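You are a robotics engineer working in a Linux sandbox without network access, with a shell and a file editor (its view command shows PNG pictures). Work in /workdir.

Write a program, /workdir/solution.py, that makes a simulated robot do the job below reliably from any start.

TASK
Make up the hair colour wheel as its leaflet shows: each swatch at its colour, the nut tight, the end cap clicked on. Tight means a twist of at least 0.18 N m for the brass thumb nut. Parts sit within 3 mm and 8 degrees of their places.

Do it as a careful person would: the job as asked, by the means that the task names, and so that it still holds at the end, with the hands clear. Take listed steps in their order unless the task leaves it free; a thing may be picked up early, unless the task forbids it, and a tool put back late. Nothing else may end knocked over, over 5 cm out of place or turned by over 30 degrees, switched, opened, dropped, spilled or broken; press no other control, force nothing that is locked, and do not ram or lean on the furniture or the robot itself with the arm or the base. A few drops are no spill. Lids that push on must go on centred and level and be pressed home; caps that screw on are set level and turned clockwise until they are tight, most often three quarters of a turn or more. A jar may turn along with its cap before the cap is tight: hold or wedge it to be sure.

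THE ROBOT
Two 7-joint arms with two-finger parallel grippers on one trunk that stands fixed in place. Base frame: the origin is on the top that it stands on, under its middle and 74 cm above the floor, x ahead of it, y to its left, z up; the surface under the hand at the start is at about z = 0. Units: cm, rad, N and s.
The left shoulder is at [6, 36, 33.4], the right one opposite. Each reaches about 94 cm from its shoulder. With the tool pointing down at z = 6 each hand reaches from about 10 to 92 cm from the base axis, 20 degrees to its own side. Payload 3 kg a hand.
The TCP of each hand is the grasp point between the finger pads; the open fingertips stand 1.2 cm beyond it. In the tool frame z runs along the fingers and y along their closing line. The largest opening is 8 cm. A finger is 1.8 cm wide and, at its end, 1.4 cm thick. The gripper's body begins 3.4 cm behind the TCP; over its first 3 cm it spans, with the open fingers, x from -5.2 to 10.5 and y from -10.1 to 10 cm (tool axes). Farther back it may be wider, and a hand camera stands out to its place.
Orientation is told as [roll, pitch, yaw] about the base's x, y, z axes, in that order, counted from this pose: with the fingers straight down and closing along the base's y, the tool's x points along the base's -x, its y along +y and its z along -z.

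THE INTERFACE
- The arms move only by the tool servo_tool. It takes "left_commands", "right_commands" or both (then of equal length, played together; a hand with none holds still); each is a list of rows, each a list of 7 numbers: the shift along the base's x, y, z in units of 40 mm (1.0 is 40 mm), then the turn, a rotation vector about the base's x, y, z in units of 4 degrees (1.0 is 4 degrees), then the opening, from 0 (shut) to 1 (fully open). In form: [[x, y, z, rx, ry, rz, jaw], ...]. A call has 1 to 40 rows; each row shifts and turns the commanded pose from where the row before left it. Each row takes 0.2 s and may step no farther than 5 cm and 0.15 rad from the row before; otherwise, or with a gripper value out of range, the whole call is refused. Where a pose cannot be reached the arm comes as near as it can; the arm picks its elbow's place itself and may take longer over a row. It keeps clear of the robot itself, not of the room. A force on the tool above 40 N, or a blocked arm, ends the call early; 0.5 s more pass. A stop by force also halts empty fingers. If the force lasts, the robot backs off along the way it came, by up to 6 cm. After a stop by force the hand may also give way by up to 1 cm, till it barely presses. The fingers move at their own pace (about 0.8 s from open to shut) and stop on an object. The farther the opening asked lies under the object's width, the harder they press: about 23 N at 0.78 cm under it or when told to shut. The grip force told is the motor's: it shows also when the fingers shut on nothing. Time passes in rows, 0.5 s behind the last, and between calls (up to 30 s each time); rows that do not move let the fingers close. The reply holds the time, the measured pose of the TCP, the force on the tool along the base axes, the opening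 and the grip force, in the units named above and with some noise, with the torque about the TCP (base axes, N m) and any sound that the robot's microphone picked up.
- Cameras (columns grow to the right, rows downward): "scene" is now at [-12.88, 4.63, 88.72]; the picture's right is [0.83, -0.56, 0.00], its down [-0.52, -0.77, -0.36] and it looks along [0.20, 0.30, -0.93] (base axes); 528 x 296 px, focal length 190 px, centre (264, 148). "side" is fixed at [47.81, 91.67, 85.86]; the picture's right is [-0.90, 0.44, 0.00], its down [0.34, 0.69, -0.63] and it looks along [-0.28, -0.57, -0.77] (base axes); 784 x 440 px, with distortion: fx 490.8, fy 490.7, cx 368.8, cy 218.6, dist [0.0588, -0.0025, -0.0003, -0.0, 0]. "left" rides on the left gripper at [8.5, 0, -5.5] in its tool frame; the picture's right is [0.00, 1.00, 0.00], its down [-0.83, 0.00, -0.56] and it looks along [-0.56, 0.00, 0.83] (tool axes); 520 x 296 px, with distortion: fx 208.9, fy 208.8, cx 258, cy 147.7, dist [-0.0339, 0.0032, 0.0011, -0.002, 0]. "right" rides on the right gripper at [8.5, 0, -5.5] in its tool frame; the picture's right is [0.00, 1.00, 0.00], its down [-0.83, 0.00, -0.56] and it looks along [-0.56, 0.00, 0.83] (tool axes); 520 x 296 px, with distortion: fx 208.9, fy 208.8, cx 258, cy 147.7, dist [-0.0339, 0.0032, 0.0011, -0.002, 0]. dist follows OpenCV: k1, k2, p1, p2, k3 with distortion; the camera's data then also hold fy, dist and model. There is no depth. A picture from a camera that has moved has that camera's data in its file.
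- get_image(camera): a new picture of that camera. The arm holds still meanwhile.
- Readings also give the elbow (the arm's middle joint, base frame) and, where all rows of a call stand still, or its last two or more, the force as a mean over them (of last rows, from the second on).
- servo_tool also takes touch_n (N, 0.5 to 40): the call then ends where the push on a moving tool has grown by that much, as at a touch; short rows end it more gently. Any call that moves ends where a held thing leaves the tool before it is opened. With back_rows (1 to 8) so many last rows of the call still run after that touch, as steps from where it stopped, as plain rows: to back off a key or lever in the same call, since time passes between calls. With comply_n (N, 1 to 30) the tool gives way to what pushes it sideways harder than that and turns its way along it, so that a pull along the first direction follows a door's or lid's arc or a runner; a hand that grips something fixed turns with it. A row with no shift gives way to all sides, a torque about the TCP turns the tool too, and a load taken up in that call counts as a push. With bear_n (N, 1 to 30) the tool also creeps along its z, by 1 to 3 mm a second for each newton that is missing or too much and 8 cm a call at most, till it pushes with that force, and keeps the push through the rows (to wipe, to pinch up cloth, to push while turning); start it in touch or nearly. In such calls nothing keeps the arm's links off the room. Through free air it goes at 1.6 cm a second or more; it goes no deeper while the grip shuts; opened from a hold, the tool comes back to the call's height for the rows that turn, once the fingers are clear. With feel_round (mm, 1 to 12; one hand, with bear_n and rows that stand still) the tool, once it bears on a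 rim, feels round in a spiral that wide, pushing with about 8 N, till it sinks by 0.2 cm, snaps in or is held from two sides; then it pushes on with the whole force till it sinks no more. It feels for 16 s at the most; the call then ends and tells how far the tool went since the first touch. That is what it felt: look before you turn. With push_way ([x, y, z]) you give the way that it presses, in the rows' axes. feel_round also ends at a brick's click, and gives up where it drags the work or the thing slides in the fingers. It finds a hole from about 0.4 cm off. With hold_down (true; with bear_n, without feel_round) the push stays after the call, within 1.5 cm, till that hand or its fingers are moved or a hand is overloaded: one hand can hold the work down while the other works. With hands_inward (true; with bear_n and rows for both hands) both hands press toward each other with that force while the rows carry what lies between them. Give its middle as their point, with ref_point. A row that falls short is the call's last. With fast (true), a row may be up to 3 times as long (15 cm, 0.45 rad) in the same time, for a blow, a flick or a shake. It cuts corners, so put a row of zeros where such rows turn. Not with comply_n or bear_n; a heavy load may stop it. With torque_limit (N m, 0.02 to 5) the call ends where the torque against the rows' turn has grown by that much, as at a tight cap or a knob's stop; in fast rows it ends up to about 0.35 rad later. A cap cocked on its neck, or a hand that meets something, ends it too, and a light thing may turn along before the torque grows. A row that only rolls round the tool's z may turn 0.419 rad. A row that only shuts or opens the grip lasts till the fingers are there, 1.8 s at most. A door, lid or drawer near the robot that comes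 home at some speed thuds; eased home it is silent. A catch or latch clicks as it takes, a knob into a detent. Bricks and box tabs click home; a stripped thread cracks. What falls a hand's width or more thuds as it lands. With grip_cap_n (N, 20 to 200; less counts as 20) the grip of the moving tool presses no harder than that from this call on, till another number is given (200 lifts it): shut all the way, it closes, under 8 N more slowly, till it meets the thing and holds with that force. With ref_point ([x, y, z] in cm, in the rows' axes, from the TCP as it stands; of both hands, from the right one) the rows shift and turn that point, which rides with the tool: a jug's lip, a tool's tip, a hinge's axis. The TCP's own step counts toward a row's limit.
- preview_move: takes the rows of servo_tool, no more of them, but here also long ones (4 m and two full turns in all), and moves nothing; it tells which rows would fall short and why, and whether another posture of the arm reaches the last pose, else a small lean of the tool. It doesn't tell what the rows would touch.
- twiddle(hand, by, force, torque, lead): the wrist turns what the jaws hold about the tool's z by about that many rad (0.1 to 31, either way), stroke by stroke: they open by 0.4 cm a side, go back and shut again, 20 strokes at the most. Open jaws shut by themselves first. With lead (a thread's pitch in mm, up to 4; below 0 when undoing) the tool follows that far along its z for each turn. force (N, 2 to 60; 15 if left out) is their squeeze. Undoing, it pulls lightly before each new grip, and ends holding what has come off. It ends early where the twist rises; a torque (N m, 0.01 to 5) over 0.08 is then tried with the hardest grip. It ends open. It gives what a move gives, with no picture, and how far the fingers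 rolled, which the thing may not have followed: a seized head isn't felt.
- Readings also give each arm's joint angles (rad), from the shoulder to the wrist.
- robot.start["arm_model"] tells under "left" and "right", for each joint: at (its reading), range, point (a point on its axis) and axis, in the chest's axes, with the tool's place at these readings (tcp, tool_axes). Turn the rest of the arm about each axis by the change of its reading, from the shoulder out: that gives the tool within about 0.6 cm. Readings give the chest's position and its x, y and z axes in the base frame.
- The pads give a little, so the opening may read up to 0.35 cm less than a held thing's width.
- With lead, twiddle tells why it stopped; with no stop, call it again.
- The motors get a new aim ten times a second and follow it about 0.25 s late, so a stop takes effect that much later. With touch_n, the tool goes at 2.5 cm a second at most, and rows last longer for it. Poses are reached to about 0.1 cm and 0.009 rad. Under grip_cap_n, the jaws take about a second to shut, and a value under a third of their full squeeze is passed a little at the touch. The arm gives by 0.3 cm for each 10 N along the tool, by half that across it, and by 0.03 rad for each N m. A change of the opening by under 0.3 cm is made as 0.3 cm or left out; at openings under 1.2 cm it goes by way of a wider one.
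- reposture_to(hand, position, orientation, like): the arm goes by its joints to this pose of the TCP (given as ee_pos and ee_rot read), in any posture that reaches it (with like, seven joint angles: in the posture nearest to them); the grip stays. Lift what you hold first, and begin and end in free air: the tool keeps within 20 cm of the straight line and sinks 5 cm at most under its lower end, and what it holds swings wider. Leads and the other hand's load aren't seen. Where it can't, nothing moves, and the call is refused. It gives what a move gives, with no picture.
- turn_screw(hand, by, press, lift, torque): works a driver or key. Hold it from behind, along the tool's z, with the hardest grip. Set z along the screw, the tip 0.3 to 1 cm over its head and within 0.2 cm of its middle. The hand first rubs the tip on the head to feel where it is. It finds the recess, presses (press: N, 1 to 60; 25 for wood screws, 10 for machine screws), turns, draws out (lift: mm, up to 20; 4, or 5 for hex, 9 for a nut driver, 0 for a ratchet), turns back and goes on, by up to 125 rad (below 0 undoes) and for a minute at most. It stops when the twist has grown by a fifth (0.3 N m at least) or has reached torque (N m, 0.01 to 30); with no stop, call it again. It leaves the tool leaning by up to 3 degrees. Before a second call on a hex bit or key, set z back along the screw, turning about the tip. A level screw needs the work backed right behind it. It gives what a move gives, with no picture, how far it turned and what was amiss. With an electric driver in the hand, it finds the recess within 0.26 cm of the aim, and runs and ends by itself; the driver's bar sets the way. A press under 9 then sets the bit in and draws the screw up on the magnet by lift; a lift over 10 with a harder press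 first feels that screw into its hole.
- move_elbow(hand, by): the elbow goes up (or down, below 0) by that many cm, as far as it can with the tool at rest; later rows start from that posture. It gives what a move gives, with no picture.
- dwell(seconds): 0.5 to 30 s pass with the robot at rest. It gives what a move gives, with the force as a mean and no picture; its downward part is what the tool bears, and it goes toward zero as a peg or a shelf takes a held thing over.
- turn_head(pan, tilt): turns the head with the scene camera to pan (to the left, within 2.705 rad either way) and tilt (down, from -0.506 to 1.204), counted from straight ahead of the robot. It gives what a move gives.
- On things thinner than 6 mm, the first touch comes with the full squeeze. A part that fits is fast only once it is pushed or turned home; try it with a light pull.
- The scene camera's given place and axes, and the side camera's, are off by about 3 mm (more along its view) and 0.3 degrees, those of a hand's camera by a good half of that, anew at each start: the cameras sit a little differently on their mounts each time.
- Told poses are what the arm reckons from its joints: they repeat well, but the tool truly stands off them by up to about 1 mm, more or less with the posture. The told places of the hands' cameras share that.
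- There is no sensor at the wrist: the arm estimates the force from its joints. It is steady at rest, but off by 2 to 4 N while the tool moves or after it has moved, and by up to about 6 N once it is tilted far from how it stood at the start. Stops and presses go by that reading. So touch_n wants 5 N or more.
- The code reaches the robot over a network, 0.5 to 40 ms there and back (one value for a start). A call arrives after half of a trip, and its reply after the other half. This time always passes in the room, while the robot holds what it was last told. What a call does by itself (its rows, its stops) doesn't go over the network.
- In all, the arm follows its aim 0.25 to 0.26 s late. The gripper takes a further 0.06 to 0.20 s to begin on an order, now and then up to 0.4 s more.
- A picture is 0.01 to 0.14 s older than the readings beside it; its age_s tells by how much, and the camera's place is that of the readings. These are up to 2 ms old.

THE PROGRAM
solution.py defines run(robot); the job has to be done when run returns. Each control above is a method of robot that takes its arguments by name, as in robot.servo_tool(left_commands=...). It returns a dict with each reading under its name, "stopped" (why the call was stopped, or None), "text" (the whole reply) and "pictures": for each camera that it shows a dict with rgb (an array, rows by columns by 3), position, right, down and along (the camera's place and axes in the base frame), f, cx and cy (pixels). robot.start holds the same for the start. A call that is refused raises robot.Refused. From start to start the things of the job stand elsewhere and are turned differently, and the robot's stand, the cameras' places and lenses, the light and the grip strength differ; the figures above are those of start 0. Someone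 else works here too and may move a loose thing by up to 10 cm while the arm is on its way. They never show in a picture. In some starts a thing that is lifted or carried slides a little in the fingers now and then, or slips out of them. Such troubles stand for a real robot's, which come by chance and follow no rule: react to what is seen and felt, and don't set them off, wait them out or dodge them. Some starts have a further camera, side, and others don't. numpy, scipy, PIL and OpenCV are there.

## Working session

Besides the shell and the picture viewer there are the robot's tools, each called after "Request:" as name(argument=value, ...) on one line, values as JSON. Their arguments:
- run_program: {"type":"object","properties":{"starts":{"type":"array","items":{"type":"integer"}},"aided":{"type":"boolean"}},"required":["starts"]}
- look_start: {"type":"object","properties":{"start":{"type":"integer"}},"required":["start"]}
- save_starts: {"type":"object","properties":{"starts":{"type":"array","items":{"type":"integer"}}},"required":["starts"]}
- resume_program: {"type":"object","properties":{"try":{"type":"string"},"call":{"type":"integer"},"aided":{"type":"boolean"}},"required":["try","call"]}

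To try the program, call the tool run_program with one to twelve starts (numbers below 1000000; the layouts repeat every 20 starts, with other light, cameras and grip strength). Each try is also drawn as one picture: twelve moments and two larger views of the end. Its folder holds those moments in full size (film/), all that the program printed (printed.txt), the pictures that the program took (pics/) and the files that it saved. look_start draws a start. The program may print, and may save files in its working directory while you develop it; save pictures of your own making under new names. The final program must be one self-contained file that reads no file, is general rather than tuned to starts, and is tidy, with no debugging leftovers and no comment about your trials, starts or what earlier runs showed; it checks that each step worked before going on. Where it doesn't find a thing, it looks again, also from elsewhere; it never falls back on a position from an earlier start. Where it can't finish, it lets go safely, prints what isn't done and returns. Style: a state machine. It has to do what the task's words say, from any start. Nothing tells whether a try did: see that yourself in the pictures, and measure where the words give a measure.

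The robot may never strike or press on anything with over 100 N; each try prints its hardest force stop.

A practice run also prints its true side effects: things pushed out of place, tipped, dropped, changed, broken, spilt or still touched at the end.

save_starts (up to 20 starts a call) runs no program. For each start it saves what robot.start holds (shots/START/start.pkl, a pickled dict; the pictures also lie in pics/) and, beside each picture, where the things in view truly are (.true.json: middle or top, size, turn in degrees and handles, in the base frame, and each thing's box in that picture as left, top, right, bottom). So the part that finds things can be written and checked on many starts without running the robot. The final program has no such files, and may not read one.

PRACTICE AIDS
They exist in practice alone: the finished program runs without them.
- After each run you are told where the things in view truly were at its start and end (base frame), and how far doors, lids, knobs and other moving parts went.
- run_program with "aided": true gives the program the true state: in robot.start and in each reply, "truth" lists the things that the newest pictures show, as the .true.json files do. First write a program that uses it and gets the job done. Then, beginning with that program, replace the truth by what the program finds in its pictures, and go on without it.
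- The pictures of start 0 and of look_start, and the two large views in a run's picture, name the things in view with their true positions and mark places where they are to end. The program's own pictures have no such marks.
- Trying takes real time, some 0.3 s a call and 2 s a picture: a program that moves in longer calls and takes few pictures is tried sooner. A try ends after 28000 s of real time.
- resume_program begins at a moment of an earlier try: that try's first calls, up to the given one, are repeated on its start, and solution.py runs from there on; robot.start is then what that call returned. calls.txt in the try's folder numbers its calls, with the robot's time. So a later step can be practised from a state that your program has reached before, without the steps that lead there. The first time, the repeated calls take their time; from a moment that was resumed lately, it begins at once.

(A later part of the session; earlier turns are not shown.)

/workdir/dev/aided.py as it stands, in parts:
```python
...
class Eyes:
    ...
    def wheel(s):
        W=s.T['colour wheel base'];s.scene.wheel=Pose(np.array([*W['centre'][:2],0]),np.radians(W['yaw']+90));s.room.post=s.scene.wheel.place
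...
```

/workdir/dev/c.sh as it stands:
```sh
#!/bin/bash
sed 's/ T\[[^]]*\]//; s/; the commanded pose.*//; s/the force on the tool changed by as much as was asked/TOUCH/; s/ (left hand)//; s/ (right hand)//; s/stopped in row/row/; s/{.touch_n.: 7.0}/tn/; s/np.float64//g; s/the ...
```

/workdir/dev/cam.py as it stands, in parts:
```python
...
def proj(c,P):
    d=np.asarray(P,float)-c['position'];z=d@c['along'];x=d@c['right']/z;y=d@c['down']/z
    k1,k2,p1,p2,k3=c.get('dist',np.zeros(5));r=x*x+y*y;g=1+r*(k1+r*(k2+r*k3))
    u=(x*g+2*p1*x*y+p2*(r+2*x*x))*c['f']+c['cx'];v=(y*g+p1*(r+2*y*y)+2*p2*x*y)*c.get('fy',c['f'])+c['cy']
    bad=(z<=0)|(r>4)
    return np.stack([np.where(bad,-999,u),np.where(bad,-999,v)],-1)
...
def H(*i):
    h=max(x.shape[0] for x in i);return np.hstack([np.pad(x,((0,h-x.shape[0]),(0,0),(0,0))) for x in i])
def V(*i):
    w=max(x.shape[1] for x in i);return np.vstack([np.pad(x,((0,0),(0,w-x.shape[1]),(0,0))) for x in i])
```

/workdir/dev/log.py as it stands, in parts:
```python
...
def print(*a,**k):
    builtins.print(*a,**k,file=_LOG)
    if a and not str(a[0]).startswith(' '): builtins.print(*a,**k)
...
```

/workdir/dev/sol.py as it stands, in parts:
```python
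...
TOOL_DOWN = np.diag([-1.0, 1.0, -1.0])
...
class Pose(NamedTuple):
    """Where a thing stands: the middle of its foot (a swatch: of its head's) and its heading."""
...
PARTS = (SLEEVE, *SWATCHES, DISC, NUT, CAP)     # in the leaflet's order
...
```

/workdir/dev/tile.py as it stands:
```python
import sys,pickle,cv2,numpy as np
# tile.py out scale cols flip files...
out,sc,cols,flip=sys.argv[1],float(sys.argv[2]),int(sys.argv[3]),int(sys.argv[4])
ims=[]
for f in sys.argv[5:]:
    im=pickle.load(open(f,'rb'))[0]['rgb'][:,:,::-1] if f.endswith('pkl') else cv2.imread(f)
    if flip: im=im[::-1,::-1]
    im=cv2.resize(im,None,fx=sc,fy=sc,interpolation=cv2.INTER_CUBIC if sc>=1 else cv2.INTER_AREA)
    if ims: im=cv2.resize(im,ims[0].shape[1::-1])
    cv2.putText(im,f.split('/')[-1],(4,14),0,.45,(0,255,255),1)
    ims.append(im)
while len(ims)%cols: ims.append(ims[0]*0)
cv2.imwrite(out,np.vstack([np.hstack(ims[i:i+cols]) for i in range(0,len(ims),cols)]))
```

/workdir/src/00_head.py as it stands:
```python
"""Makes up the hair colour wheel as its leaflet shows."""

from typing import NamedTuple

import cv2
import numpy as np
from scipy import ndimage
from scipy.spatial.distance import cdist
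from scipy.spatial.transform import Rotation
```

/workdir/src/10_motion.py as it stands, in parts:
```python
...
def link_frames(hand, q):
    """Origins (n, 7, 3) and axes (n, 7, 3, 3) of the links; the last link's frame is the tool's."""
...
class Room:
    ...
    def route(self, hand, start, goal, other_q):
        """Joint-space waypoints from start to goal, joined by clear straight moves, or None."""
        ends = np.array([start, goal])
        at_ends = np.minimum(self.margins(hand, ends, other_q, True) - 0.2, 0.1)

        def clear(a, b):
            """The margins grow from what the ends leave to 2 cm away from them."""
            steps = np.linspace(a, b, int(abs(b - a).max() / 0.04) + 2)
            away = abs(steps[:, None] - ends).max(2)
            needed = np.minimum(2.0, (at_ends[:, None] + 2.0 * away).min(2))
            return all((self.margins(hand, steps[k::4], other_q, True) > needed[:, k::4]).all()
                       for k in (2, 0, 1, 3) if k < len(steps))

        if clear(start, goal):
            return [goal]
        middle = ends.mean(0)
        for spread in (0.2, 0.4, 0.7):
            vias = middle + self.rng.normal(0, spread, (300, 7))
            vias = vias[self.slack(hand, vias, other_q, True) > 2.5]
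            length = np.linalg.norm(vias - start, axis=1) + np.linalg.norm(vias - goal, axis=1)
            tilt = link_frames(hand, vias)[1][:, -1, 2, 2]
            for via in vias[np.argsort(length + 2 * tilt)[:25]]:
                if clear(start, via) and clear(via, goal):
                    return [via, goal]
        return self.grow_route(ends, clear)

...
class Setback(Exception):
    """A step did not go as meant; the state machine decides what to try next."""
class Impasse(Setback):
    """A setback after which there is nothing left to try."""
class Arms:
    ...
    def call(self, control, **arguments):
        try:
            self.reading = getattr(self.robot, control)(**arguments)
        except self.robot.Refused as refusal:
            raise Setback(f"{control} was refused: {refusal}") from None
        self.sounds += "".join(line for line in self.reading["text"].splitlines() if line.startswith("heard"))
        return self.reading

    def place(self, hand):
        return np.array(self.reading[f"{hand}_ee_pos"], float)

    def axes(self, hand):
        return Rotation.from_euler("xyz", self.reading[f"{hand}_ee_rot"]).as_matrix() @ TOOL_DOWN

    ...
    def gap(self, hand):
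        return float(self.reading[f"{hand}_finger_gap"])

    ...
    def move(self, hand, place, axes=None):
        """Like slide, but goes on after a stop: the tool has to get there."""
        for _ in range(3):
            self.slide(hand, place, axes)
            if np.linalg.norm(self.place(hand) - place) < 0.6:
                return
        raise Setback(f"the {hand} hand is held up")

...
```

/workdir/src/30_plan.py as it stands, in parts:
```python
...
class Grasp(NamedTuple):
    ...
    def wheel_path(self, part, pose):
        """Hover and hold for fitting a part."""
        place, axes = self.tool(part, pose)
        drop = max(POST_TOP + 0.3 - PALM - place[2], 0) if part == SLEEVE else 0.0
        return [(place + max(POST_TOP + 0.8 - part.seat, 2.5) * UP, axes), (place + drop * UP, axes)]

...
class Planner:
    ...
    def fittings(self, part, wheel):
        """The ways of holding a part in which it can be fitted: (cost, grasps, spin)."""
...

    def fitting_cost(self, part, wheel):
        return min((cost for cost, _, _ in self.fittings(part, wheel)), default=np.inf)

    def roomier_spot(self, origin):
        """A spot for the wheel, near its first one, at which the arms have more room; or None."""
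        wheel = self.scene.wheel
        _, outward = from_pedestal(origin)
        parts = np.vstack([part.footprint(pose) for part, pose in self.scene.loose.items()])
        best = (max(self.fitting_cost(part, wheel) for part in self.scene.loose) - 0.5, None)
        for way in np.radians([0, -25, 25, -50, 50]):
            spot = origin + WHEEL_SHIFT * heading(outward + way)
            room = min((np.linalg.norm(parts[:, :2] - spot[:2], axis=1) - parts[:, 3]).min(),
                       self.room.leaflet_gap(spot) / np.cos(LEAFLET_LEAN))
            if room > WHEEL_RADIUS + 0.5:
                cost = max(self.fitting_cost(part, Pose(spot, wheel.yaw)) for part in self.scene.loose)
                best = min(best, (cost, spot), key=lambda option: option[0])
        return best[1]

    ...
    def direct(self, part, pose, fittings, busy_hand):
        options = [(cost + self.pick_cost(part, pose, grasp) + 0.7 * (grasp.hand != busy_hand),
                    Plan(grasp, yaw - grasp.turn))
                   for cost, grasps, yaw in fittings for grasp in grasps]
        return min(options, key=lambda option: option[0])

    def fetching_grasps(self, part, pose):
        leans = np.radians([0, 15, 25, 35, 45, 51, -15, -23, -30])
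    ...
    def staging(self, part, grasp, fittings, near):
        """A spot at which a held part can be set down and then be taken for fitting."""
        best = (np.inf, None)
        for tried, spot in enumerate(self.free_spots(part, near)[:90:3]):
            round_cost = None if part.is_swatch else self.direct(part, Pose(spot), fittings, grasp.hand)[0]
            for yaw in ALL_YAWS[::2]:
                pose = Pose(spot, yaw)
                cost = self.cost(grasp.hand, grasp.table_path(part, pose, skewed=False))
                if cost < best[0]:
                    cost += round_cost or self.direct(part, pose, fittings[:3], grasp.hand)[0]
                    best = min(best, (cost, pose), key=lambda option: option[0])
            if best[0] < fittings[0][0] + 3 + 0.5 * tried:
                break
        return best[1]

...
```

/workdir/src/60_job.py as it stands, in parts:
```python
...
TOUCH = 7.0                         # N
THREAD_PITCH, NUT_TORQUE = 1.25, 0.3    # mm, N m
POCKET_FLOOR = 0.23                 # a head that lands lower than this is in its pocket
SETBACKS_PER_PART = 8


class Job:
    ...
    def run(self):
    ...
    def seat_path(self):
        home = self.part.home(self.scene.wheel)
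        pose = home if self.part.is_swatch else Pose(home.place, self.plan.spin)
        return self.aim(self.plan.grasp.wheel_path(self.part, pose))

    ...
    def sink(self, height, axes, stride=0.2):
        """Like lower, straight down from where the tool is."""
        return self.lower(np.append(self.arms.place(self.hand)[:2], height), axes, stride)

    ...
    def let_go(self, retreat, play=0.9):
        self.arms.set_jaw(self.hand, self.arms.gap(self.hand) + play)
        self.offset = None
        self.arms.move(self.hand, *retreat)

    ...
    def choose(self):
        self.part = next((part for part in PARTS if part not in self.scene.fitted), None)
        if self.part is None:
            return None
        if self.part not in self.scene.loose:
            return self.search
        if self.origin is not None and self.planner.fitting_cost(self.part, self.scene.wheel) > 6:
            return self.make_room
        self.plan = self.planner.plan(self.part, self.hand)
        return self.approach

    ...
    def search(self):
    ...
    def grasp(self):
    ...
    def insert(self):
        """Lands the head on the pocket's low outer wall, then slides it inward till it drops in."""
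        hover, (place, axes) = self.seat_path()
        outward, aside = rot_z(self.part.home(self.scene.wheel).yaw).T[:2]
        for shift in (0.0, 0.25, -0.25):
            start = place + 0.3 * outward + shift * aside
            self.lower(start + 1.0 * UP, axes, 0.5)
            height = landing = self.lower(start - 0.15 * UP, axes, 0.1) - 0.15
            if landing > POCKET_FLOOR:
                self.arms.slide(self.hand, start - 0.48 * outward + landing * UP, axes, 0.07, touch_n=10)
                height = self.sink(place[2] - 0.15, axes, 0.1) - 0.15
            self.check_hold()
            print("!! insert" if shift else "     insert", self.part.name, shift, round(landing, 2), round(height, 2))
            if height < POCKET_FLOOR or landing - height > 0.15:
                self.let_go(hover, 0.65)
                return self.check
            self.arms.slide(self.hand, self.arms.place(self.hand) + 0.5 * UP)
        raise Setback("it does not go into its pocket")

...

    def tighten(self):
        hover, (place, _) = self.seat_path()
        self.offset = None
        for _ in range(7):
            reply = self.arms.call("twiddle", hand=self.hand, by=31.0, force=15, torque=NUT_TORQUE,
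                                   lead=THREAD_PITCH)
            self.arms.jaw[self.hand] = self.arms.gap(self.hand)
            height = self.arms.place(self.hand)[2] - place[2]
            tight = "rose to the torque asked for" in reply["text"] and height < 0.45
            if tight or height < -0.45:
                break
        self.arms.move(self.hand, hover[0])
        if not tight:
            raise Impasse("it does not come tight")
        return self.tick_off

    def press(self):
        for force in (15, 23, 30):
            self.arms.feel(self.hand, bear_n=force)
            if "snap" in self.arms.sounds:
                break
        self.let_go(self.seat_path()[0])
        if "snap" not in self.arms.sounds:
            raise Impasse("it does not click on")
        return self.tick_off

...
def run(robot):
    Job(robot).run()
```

```bash
cd /workdir; grep -h "^     insert" runs/031*/log.txt | awk '{print $4, $5}' | sort -k2 -n | tr '\n' ';'; echo; grep -h "SEAT" runs/031*/log.txt | grep -v "sleeve\|disc" | tr -d '[]' | awk '{printf "%s,%s ", $3,$4}' | cut -c1-1200; echo; grep -A8 "in-hand gold" runs/031_start9/log.txt | dev/c.sh;  grep -B5 "insert black 0.25 0.66" runs/031_start3/log.txt | dev/c.sh; grep -A5 "catch sleeve\|catch cap\|catch nut" runs/031_start{3,9,12}/log.txt -h | dev/c.sh "" 260 | grep -v TRUE
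```

```text
0.34 -0.0;0.34 -0.0;0.34 -0.0;0.35 -0.0;0.39 0.0;0.33 0.01;0.38 0.01;0.38 0.01;0.37 0.02;0.38 0.02;0.39 0.02;0.33 0.03;0.35 0.03;0.36 0.03;0.36 0.03;0.36 0.03;0.37 0.03;0.4 0.04;0.34 0.05;0.36 0.05;0.37 0.05;0.33 0.06;0.38 0.06;0.39 0.06;0.07 0.07;0.36 0.07;0.36 0.07;0.37 0.07;0.37 0.07;0.4 0.07;0.32 0.08;0.35 0.08;0.35 0.08;0.36 0.08;0.36 0.08;0.36 0.08;0.36 0.08;0.32 0.09;0.35 0.09;0.39 0.09;0.51 0.09;0.33 0.1;0.33 0.1;0.34 0.1;0.34 0.1;0.36 0.1;0.36 0.1;0.37 0.1;0.39 0.1;0.39 0.1;0.37 0.11;0.37 0.11;0.35 0.12;0.37 0.12;0.36 0.13;0.38 0.13;0.36 0.14;0.46 0.14;0.36 0.16;0.36 0.16;0.38 0.16;0.36 0.17;0.4 0.17;0.34 0.18;0.47 0.21;0.53 0.31;0.49 0.5;0.5 0.5;0.5 0.51;0.52 0.52;0.46 0.61;0.56 0.64;0.58 0.65;0.73 0.65;0.79 0.69;
-0.02,-0.06 -0.07,0.04 -0.12,-0.04 -0.07,-0.03 -0.06,0.03 -0.02,-0.06 -0.01,-0.04 -0.24,-0.06 -0.03,0.03 -0.03,0.01 -0.05,0.07 -0.02,-0.08 -0.04,-0.05 -0.04,-0.07 -0.09,0.1 -0.08,-0.02 -0.05,0.02 -0.12,0.01 -0.04,0. -0.08,0. -0.09,-0.07 -0.09,0.03 -0.08,-0. 0.06,-0. -0.08,0. -0.06,0.03 -0.09,0.07 -0.08,-0. -0.04,0. -0.06,0.14 -0.06,0.03 -0.06,-0.03 -0.08,-0. -0.04,-0.06 -0.08,0. -0.06,0.03 0.04,0. 0.,-0.06 -0.02,-0.1 -0.06,0.05 0.12,-0.04 -0.01,-0.03 -0.,-0.02 -0.03,0. -0.06,0.05 0.02,-0.01 -0.05,0.06 -0.09,0.04 -0.04,-0.06 -0.08,0. -0.09,-0.07 -0.06,-0.03 0.,-0.06 -0.04,0. -0.08,-0.03 -0.06,0.03 -0.06,-0.03 -0.08,-0. -0.04,0. -0.08,0. -0.09,-0.07 -0.06,-0.03 0.72,-0.09 -0.08,-0. -0.04,0. -0.08,0. -0.06,0.03 -0.06,-0.03 -0.08,-0. 

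!! in-hand gold [-0.01  0.06  0.03] 13
  #216 t321.6 servo r tn p[26.04,-18.19,4.53] r[0.004,-0.175,0.627] F[0.6,0.0,1.4] g1.45 
  #217 t324.6 servo r tn p[25.78,-18.24,3.57] r[0.002,-0.175,0.628] F[2.0,0.1,1.7] g1.45 row 12: TOUCH
     insert gold 0.0 0.07 0.07
  #218 t326.0 servo r  p[25.78,-18.25,3.57] r[0.002,-0.175,0.628] F[1.6,-0.1,0.8] g2.15 
  #219 t328.2 servo r  p[26.06,-18.03,9.94] r[-0.009,-0.171,0.628] F[1.3,0.6,-0.3] g2.15 
  #220 pic right check gold
     TRUE check gold [24.1, -19.4, 2.6] 126.0 5 [1.6, 3.7]
     SEAT gold [ 0.72 -0.09  0.  ] 0.0 5
  #108 t173.4 servo r  p[33.23,-4.95,4.37] r[0.0,0.003,3.091] F[0.8,0.0,-1.9] g1.45 
  #109 t174.1 servo r tn p[33.72,-4.88,4.41] r[0.0,0.003,3.091] F[-1.0,-0.8,0.3] g1.45 
  #110 t175.8 servo r tn p[33.7,-4.87,4.03] r[0.0,0.003,3.091] F[-1.3,0.2,0.0] g1.45 row 6: TOUCH
  #111 t177.7 servo r {'touch_n': 10} p[33.23,-4.87,4.03] r[-0.001,-0.005,3.091] F[0.4,0.1,0.9] g1.45 
  #112 t179.2 servo r tn p[33.25,-4.86,4.03] r[-0.001,-0.005,3.091] F[-0.3,0.1,1.6] g1.45 row 5: TOUCH
!! insert black 0.25 0.66 0.66
!! catch sleeve 4.85
  #37 t65.7 servo r {'bear_n': 8,'feel_round': 3} p[27.43,-4.91,3.79] r[-0.007,-0.003,2.445] F[-0.8,1.1,0.2] g2.12 the right tool went since the first touch: [0.02,-0.17,-5.17] | row 8: it sank and bears again,or is held from two sides
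  #38 t66.6 servo r tn p[27.42,-4.89,4.1] r[0.0,0.0,2.445] F[-0.9,0.2,-0.3] g2.12 
  #39 t68.0 servo r  p[27.42,-4.89,4.09] r[0.0,0.0,2.447] F[-0.9,0.0,-0.3] g3.03 
  #40 t69.3 servo r  p[27.37,-4.85,9.76] r[-0.002,0.0,2.438] F[-0.5,0.1,-0.8] g3.03 
  #41 pic right check sleeve
--
!! catch sleeve 4.77
  #54 t88.4 servo r {'bear_n': 8,'feel_round': 3} p[30.98,-14.46,3.8] r[-0.005,-0.002,0.695] F[1.1,-0.1,0.5] g2.0 the right tool went since the first touch: [-0.01,-0.05,-5.07] | row 8: it sank and bears again,or is held from two sides
  #55 t89.3 servo r tn p[30.97,-14.47,4.12] r[-0.005,-0.002,0.695] F[1.4,-0.4,0.9] g2.0 
  #56 t90.4 servo r  p[30.98,-14.48,4.11] r[0.002,0.001,0.695] F[0.4,1.0,0.0] g2.9 
  #57 t91.5 servo r  p[30.97,-14.42,9.66] r[0.002,-0.001,0.703] F[2.0,-0.2,1.1] g2.9 
  #58 pic right check sleeve
--
!! catch nut 2.41
  #453 t681.4 servo r {'bear_n': 8,'feel_round': 3} p[30.86,-14.52,7.27] r[0.004,0.004,0.344] F[0.3,0.1,2.0] g2.73 the right tool went since the first touch: [-0.2,-0.06,-1.65] | row 8: it sank and bears again,or is held from two sides
  #454 t682.4 servo r tn p[30.86,-14.52,7.27] r[0.004,0.004,0.344] F[0.0,0.9,2.6] g2.73 row 3: TOUCH
  #455 t742.4 twidd r {'by': 31.0,'force': 15,'torque': 0.3,'lead': 1.25} p[30.93,-14.49,6.78] r[0.002,-0.004,-1.059] F[1.1,0.0,1.5] g4.23 fingers rolled: 17.104 | strokes: 6
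  #456 t801.7 twidd r {'by': 31.0,'force': 15,'torque': 0.3,'lead': 1.25} p[30.94,-14.52,6.51] r[-0.007,-0.003,-1.065] F[1.4,-0.4,0.1] g4.23 fingers rolled: 15.708 | strokes: 6
  #457 t837.2 twidd r {'by': 31.0,'force': 15,'torque': 0.3,'lead': 1.25} p[30.96,-14.54,6.41] r[0.0,0.007,0.307] F[1.3,0.9,0.8] g4.26 fingers rolled: 5.236 | strokes: 4 | stopped: the twist at the wrist rose to the torque asked for
--
!! catch sleeve 4.75
  #41 t71.4 servo l {'bear_n': 8,'feel_round': 3} p[31.01,25.34,3.75] r[-0.003,-0.005,2.436] F[-0.4,2.2,1.7] g1.98 the left tool went since the first touch: [0.08,-0.19,0.0] | row 8: it sank and bears again,or is held from two sides
  #42 t72.5 servo l tn p[31.03,25.35,4.12] r[-0.003,-0.006,2.443] F[1.0,0.5,1.3] g1.98 
  #43 t73.5 servo l  p[31.01,25.33,4.21] r[0.002,0.0,2.443] F[0.7,0.1,1.7] g2.88 
  #44 t74.7 servo l  p[30.97,25.54,9.78] r[-0.002,0.0,2.442] F[2.1,0.5,0.2] g2.88 
  #45 pic left check sleeve
--
!! catch cap 0.97
  #357 t688.2 servo l {'bear_n': 8,'feel_round': 3} p[31.01,25.23,7.82] r[0.002,0.005,1.746] F[-0.8,-0.4,1.9] g1.57 the left tool went since the first touch: [-0.03,-0.15,-0.9] | heard: snap | row 8: it sank and bears again,or is held from two sides
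  #358 t688.9 servo l tn p[31.01,25.21,7.82] r[0.0,-0.004,1.747] F[-0.5,-1.2,2.5] g1.57 
  #359 t691.1 servo l {'bear_n': 15} p[31.01,25.21,7.82] r[0.002,-0.005,1.747] F[-1.1,-0.3,12.8] g1.56 
  #360 t692.9 servo l  p[31.01,25.22,7.82] r[0.002,-0.004,1.745] F[-0.1,-0.4,1.1] g2.46 
  #361 t693.9 servo l  p[30.95,25.4,9.93] r[-0.002,0.004,1.743] F[-0.5,-0.4,-1.0] g2.46 
```

```bash
cd /workdir && python - <<'E'
p='src/60_job.py';s=open(p).read()
s=s.replace('''            if height < POCKET_FLOOR or landing - height > 0.15:
                self.let_go(hover, 0.65)
                return self.check
''','''            if height < POCKET_FLOOR:
                self.let_go(hover, 0.65)
                return self.check
            if height > POCKET_WALL:
                raise Setback("it has slid in the fingers")
''')
s=s.replace("POCKET_FLOOR = 0.23                 # a head that lands lower than this is in its pocket\n","POCKET_FLOOR, POCKET_WALL = 0.26, 0.75     # the most that a head stands too high on these\n")
old=s[s.index('    def tighten(self):'):s.index('    def press(self):')]
new='''    def tighten(self):
        """Turns the nut down two turns at a time, following it, till the twist is reached."""
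        hover, (place, _) = self.seat_path()
        self.offset, rolled, tight = None, 0.0, False
        while not tight and rolled < 2.5 * THREAD_LENGTH / THREAD_PITCH * 2 * np.pi:
            text = self.arms.call("twiddle", hand=self.hand, by=4 * np.pi, force=15, torque=NUT_TORQUE,
                                  lead=THREAD_PITCH)["text"]
            self.arms.jaw[self.hand] = self.arms.gap(self.hand)
            rolled += max(float(re.search(r"fingers rolled: (\\S+)|$", text)[1] or 0), 2.0)
            tight = "rose to the torque asked for" in text
            if not tight:
                left = max(THREAD_LENGTH - THREAD_PITCH * rolled / (2 * np.pi), 0) / 10
                self.sink(SEAT_GRIP + left, None)
        self.arms.move(self.hand, np.append(self.arms.place(self.hand)[:2], hover[0][2]))
        print("!! nut", round(rolled, 1))
        if not tight:
            raise Impasse("it does not come tight")
        return self.tick_off

'''.replace("SEAT_GRIP","place[2]")
s=s.replace(old,new)
s=s.replace("THREAD_PITCH, NUT_TORQUE = 1.25, 0.3    # mm, N m","THREAD_PITCH, THREAD_LENGTH, NUT_TORQUE = 1.25, 7.5, 0.3    # mm, mm, N m")
s=s.replace('''        if self.origin is not None and self.planner.fitting_cost(self.part, self.scene.wheel) > 6:
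            return self.make_room
''','''        due = [self.part] if self.scene.fitted else PARTS
        if self.origin is not None and self.planner.worst_fitting(due, self.scene.wheel) > CRAMPED:
            return self.make_room
''')
s=s.replace("SETBACKS_PER_PART = 8\n","CRAMPED = 3.0                       # the planner's cost above which the wheel is given more room\nSETBACKS_PER_PART = 8\n")
open(p,'w').write(s)
p='src/30_plan.py';s=open(p).read()
old=s[s.index('    def fitting_cost('):s.index('    def roomier_spot')]
s=s.replace(old,'''    def worst_fitting(self, parts, wheel):
        """The cost of the most cramped one of some parts' fittings."""
        return max(min((cost for cost, _, _ in self.fittings(part, wheel)), default=np.inf) for part in parts)

''')
s=s.replace("max(self.fitting_cost(part, wheel) for part in self.scene.loose) - 0.5","self.worst_fitting(self.scene.loose, wheel) - 0.5")
s=s.replace('''                cost = max(self.fitting_cost(part, Pose(spot, wheel.yaw)) for part in self.scene.loose)
''','''                cost = self.worst_fitting(self.scene.loose, Pose(spot, wheel.yaw))
''')
s=s.replace('''        return min(options, key=lambda option: option[0])

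    def fetching''','''        return min(options, key=lambda option: option[0], default=(np.inf, None))

    def fetching''')
s=s.replace('''                    cost += round_cost or self.direct(part, pose, fittings[:3], grasp.hand)[0]
''','''                    cost += min(round_cost or self.direct(part, pose, fittings[:3], grasp.hand)[0], 50)
''')
s=s.replace('''            if best[0] < fittings[0][0] + 3 + 0.5 * tried:''','''            if best[0] < (fittings[0][0] if fittings else 50) + 3 + 0.5 * tried:''')
open(p,'w').write(s)
p='src/10_motion.py';s=open(p).read()
s=s.replace('''            tilt = link_frames(hand, vias)[1][:, -1, 2, 2]
            for via in vias[np.argsort(length + 2 * tilt)[:25]]:''','''            origins, axes = link_frames(hand, vias)
            lofty = 4 * axes[:, -1, 2, 2] + 0.06 * origins[:, -1, 2]
            for via in vias[np.argsort(length + lofty)[:25]]:''')
open(p,'w').write(s)
p='src/00_head.py';s=open(p).read()
s=s.replace("from typing","import re\nfrom typing")
open(p,'w').write(s)
E
cat > dev/data.py <<'E'
import glob,pickle,os,numpy as np
def index(pat='03[01]*'):
    """list of (file, tag)"""
    out=[]
    for d in sorted(glob.glob('/workdir/runs/'+pat)):
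        for l in open(d+'/log.txt'):
            w=l.split()
            if len(w)>2 and w[1]=='pic': out.append((f'{d}/p{int(w[0][1:]):04d}.pkl',' '.join(w[3:])))
    return out
def load(f): return pickle.load(open(f,'rb'))
E
cd dev; python - <<'E'
from data import *
import subprocess
I=index()
for tag,out in (('view','a.png'),):
    F=[f for f,t in I if t==tag and ('031_start1/' in f or '031_start9/' in f)]
    F=F[:5]+[f for f in F if 'start9' in f][:3]
    subprocess.run(['python','tile.py',out,'1.5','2','0']+F)
E
```

```text
(no output)
```

View /workdir/dev/a.png

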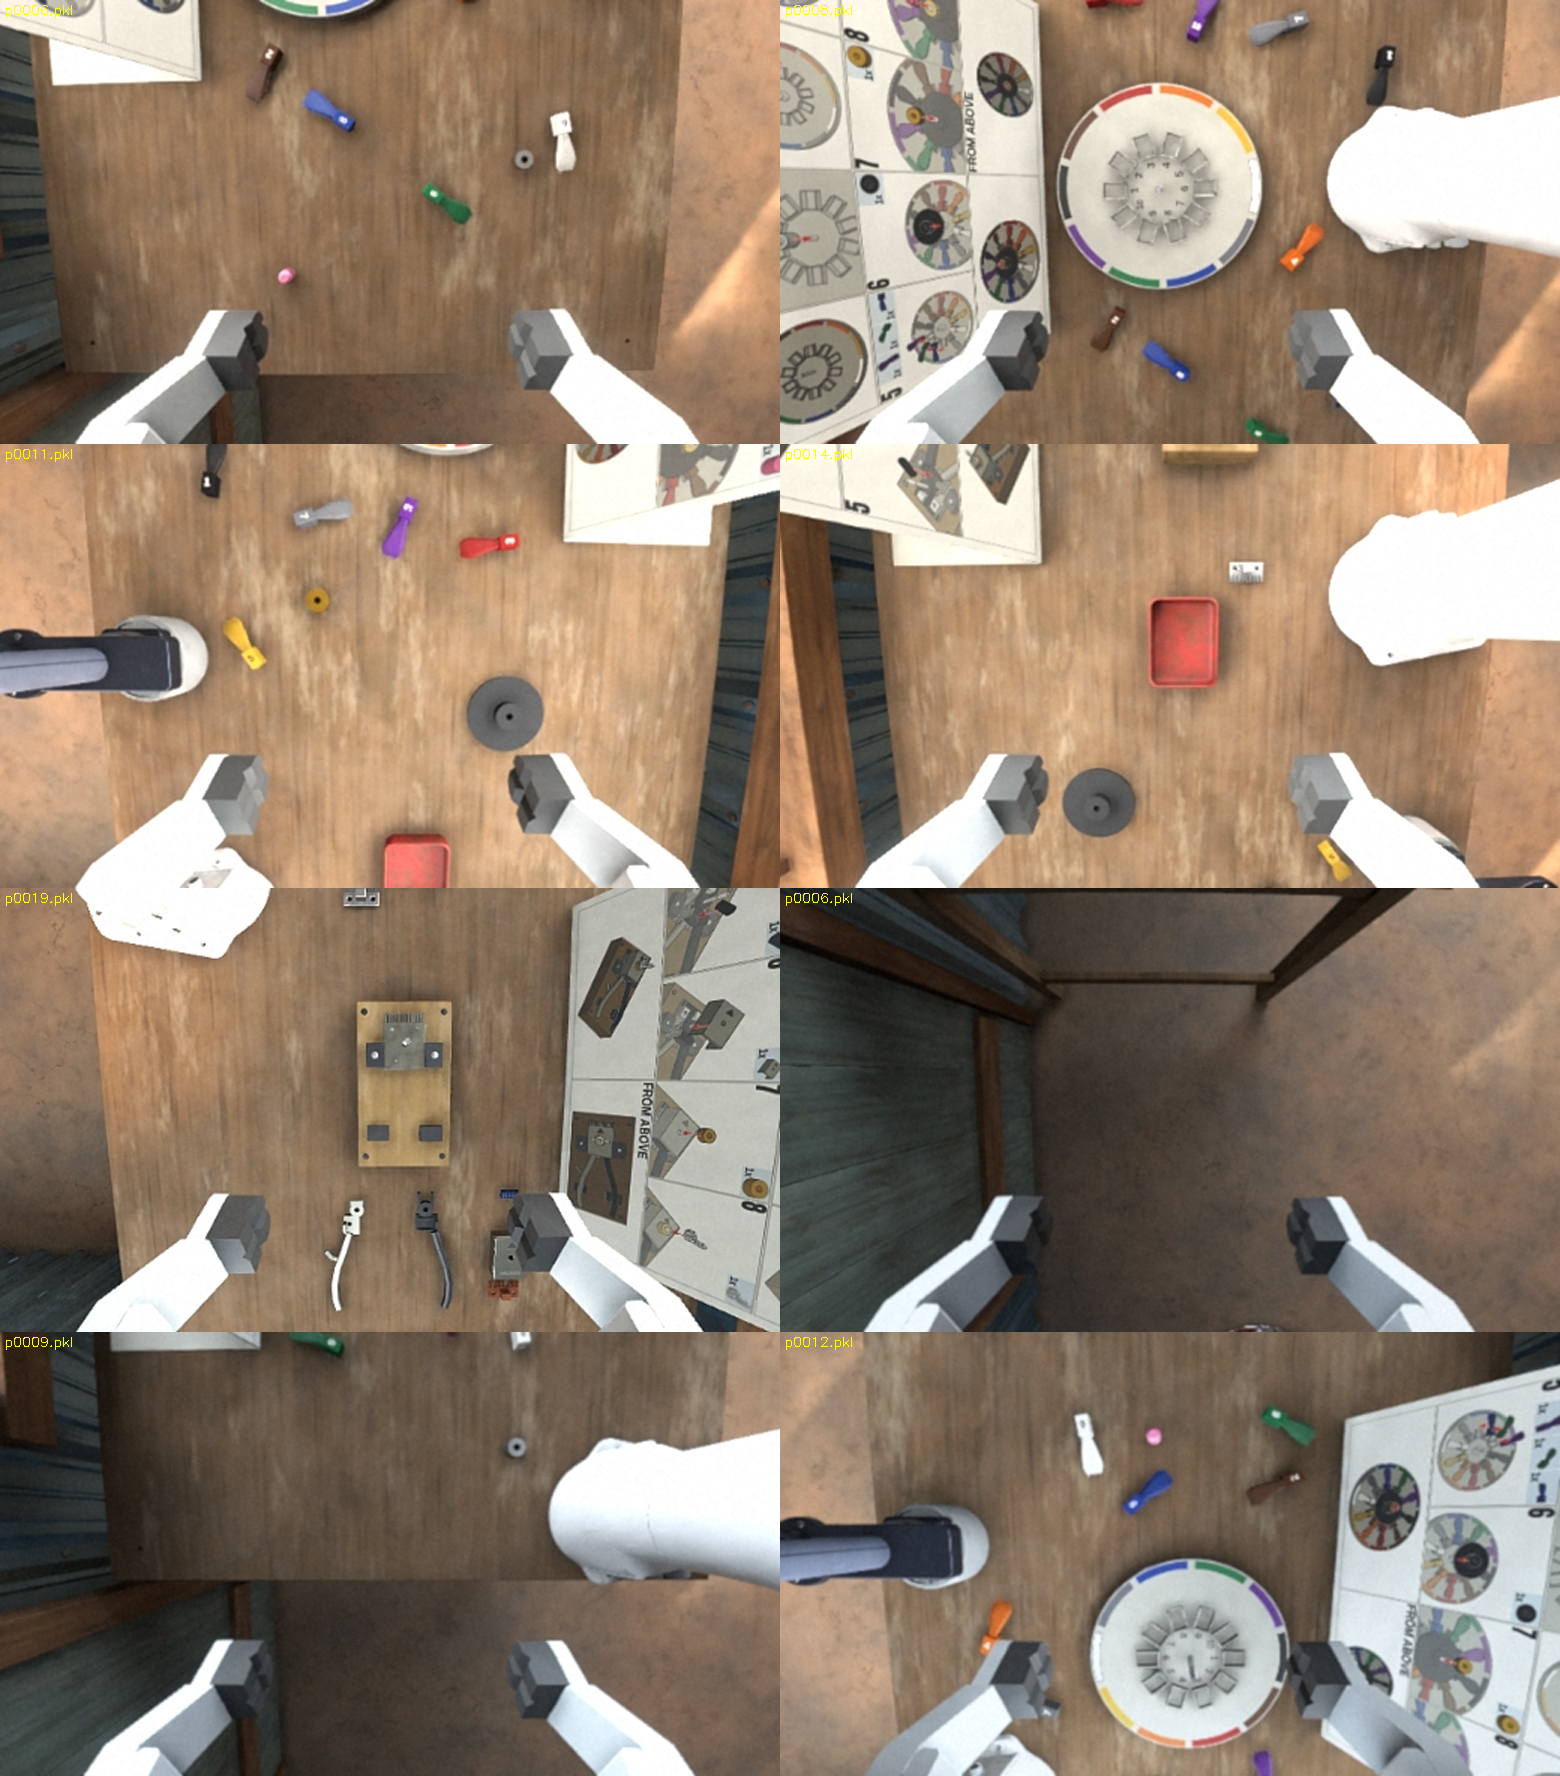

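```bash
cd /workdir/dev; python - <<'E'
from data import *
import subprocess
I=index()
def pick(tag,run): return [f for f,t in I if t==tag and run+'/' in f][0]
F=[pick('hover brown','031_start9'),pick('hover white','031_start1'),pick('hover sleeve','031_start7'),pick('hover nut','031_start11'),pick('wheel gold','031_start12'),pick('wheel black','031_start11'),pick('check grey','031_start7'),pick('wheel disc','031_start1')]
subprocess.run(['python','tile.py','a.png','1.5','2','0']+F)
E
```

```text
(no output)
```

View /workdir/dev/a.png

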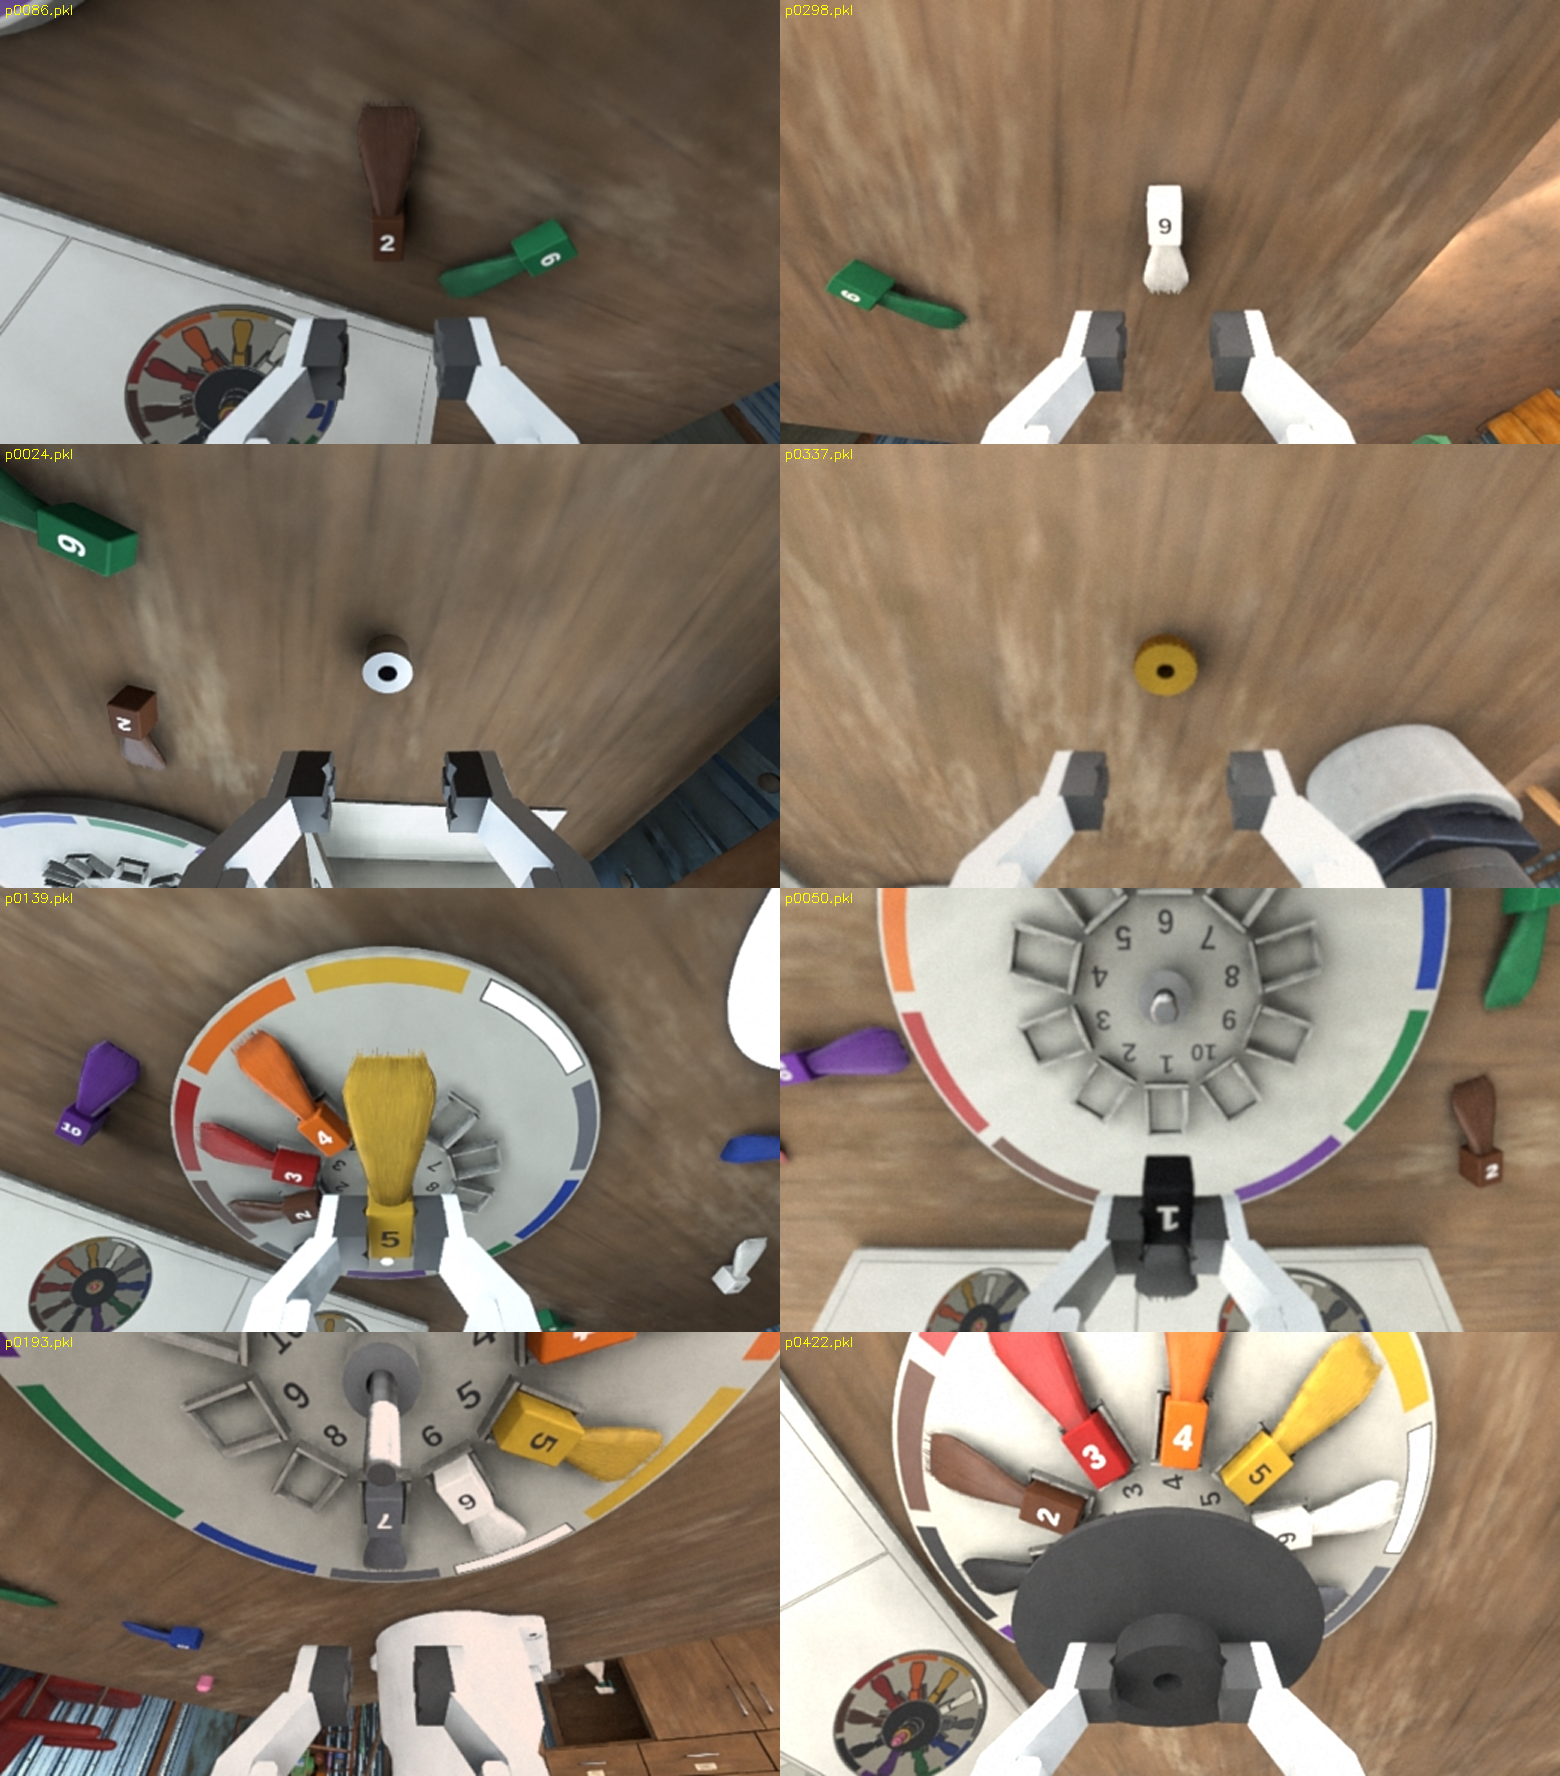

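```bash
cd /workdir/dev; cat > t.py <<'E'
from data import *
from cam import *
from sol import Rotation,TOOL_DOWN
I=index()
ims=[]
for run,k in (('031_start1',0),('031_start9',1),('031_start7',1),('031_start11',0)):
    f=[f for f,t in I if t=='view' and run+'/' in f][k];c,r=load(f);h=r['hand']
    R=Rotation.from_euler('xyz',r[h+'_ee_rot']).as_matrix()@TOOL_DOWN;p=np.array(r[h+'_ee_pos']);g=r[h+'_finger_gap']
    print(h,g,((c['position']-p)@R).round(3),(np.array(c['along'])@R).round(4),(np.array(c['right'])@R).round(4),c['f'],c['cx'],c['cy'],c['rgb'].shape,c.keys())
    row=[]
    for side,x0 in ((-1,70),(1,320)):
        im=cv2.resize(c['rgb'][190:296,x0:x0+130,::-1],None,fx=5,fy=5,interpolation=cv2.INTER_CUBIC)
        for x in(-.9,.9):
            for y in (0,1.4):
                for z in (1.2,-.6):
                    u=proj(c,p+R@[x,side*(g/2+y),z]);cv2.drawMarker(im,tuple(((u-[x0,190]+.5)*5).astype(int)),(0,255,0) if z>0 else (0,0,255),cv2.MARKER_CROSS,8)
        row.append(im)
    ims.append(H(*row))
cv2.imwrite('a.png',V(*ims[:3]))
E
python t.py
```

```text
left 8.0 [ 8.400e+00  1.000e-03 -5.278e+00] [-5.613e-01 -5.000e-04  8.276e-01] [-1.2e-03  1.0e+00 -2.0e-04] 208.9 258.0 147.7 (296, 520, 3) dict_keys(['position', 'right', 'down', 'along', 'f', 'cx', 'cy', 'fy', 'dist', 'model', 'age_s', 'rgb'])
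left 8.0 [ 8.465 -0.03  -5.328] [-5.630e-01  5.000e-04  8.264e-01] [ 8.e-04  1.e+00 -0.e+00] 208.9 258.0 147.7 (296, 520, 3) dict_keys(['position', 'right', 'down', 'along', 'f', 'cx', 'cy', 'fy', 'dist', 'model', 'age_s', 'rgb'])
left 8.0 [ 8.426  0.067 -5.371] [-0.5608 -0.0011  0.8279] [-1.2e-03  1.0e+00  4.0e-04] 208.9 258.0 147.7 (296, 520, 3) dict_keys(['position', 'right', 'down', 'along', 'f', 'cx', 'cy', 'fy', 'dist', 'model', 'age_s', 'rgb'])
left 8.0 [ 8.422  0.023 -5.385] [-0.5627 -0.0013  0.8266] [-2.0e-04  1.0e+00  1.4e-03] 208.9 258.0 147.7 (296, 520, 3) dict_keys(['position', 'right', 'down', 'along', 'f', 'cx', 'cy', 'fy', 'dist', 'model', 'age_s', 'rgb'])
```

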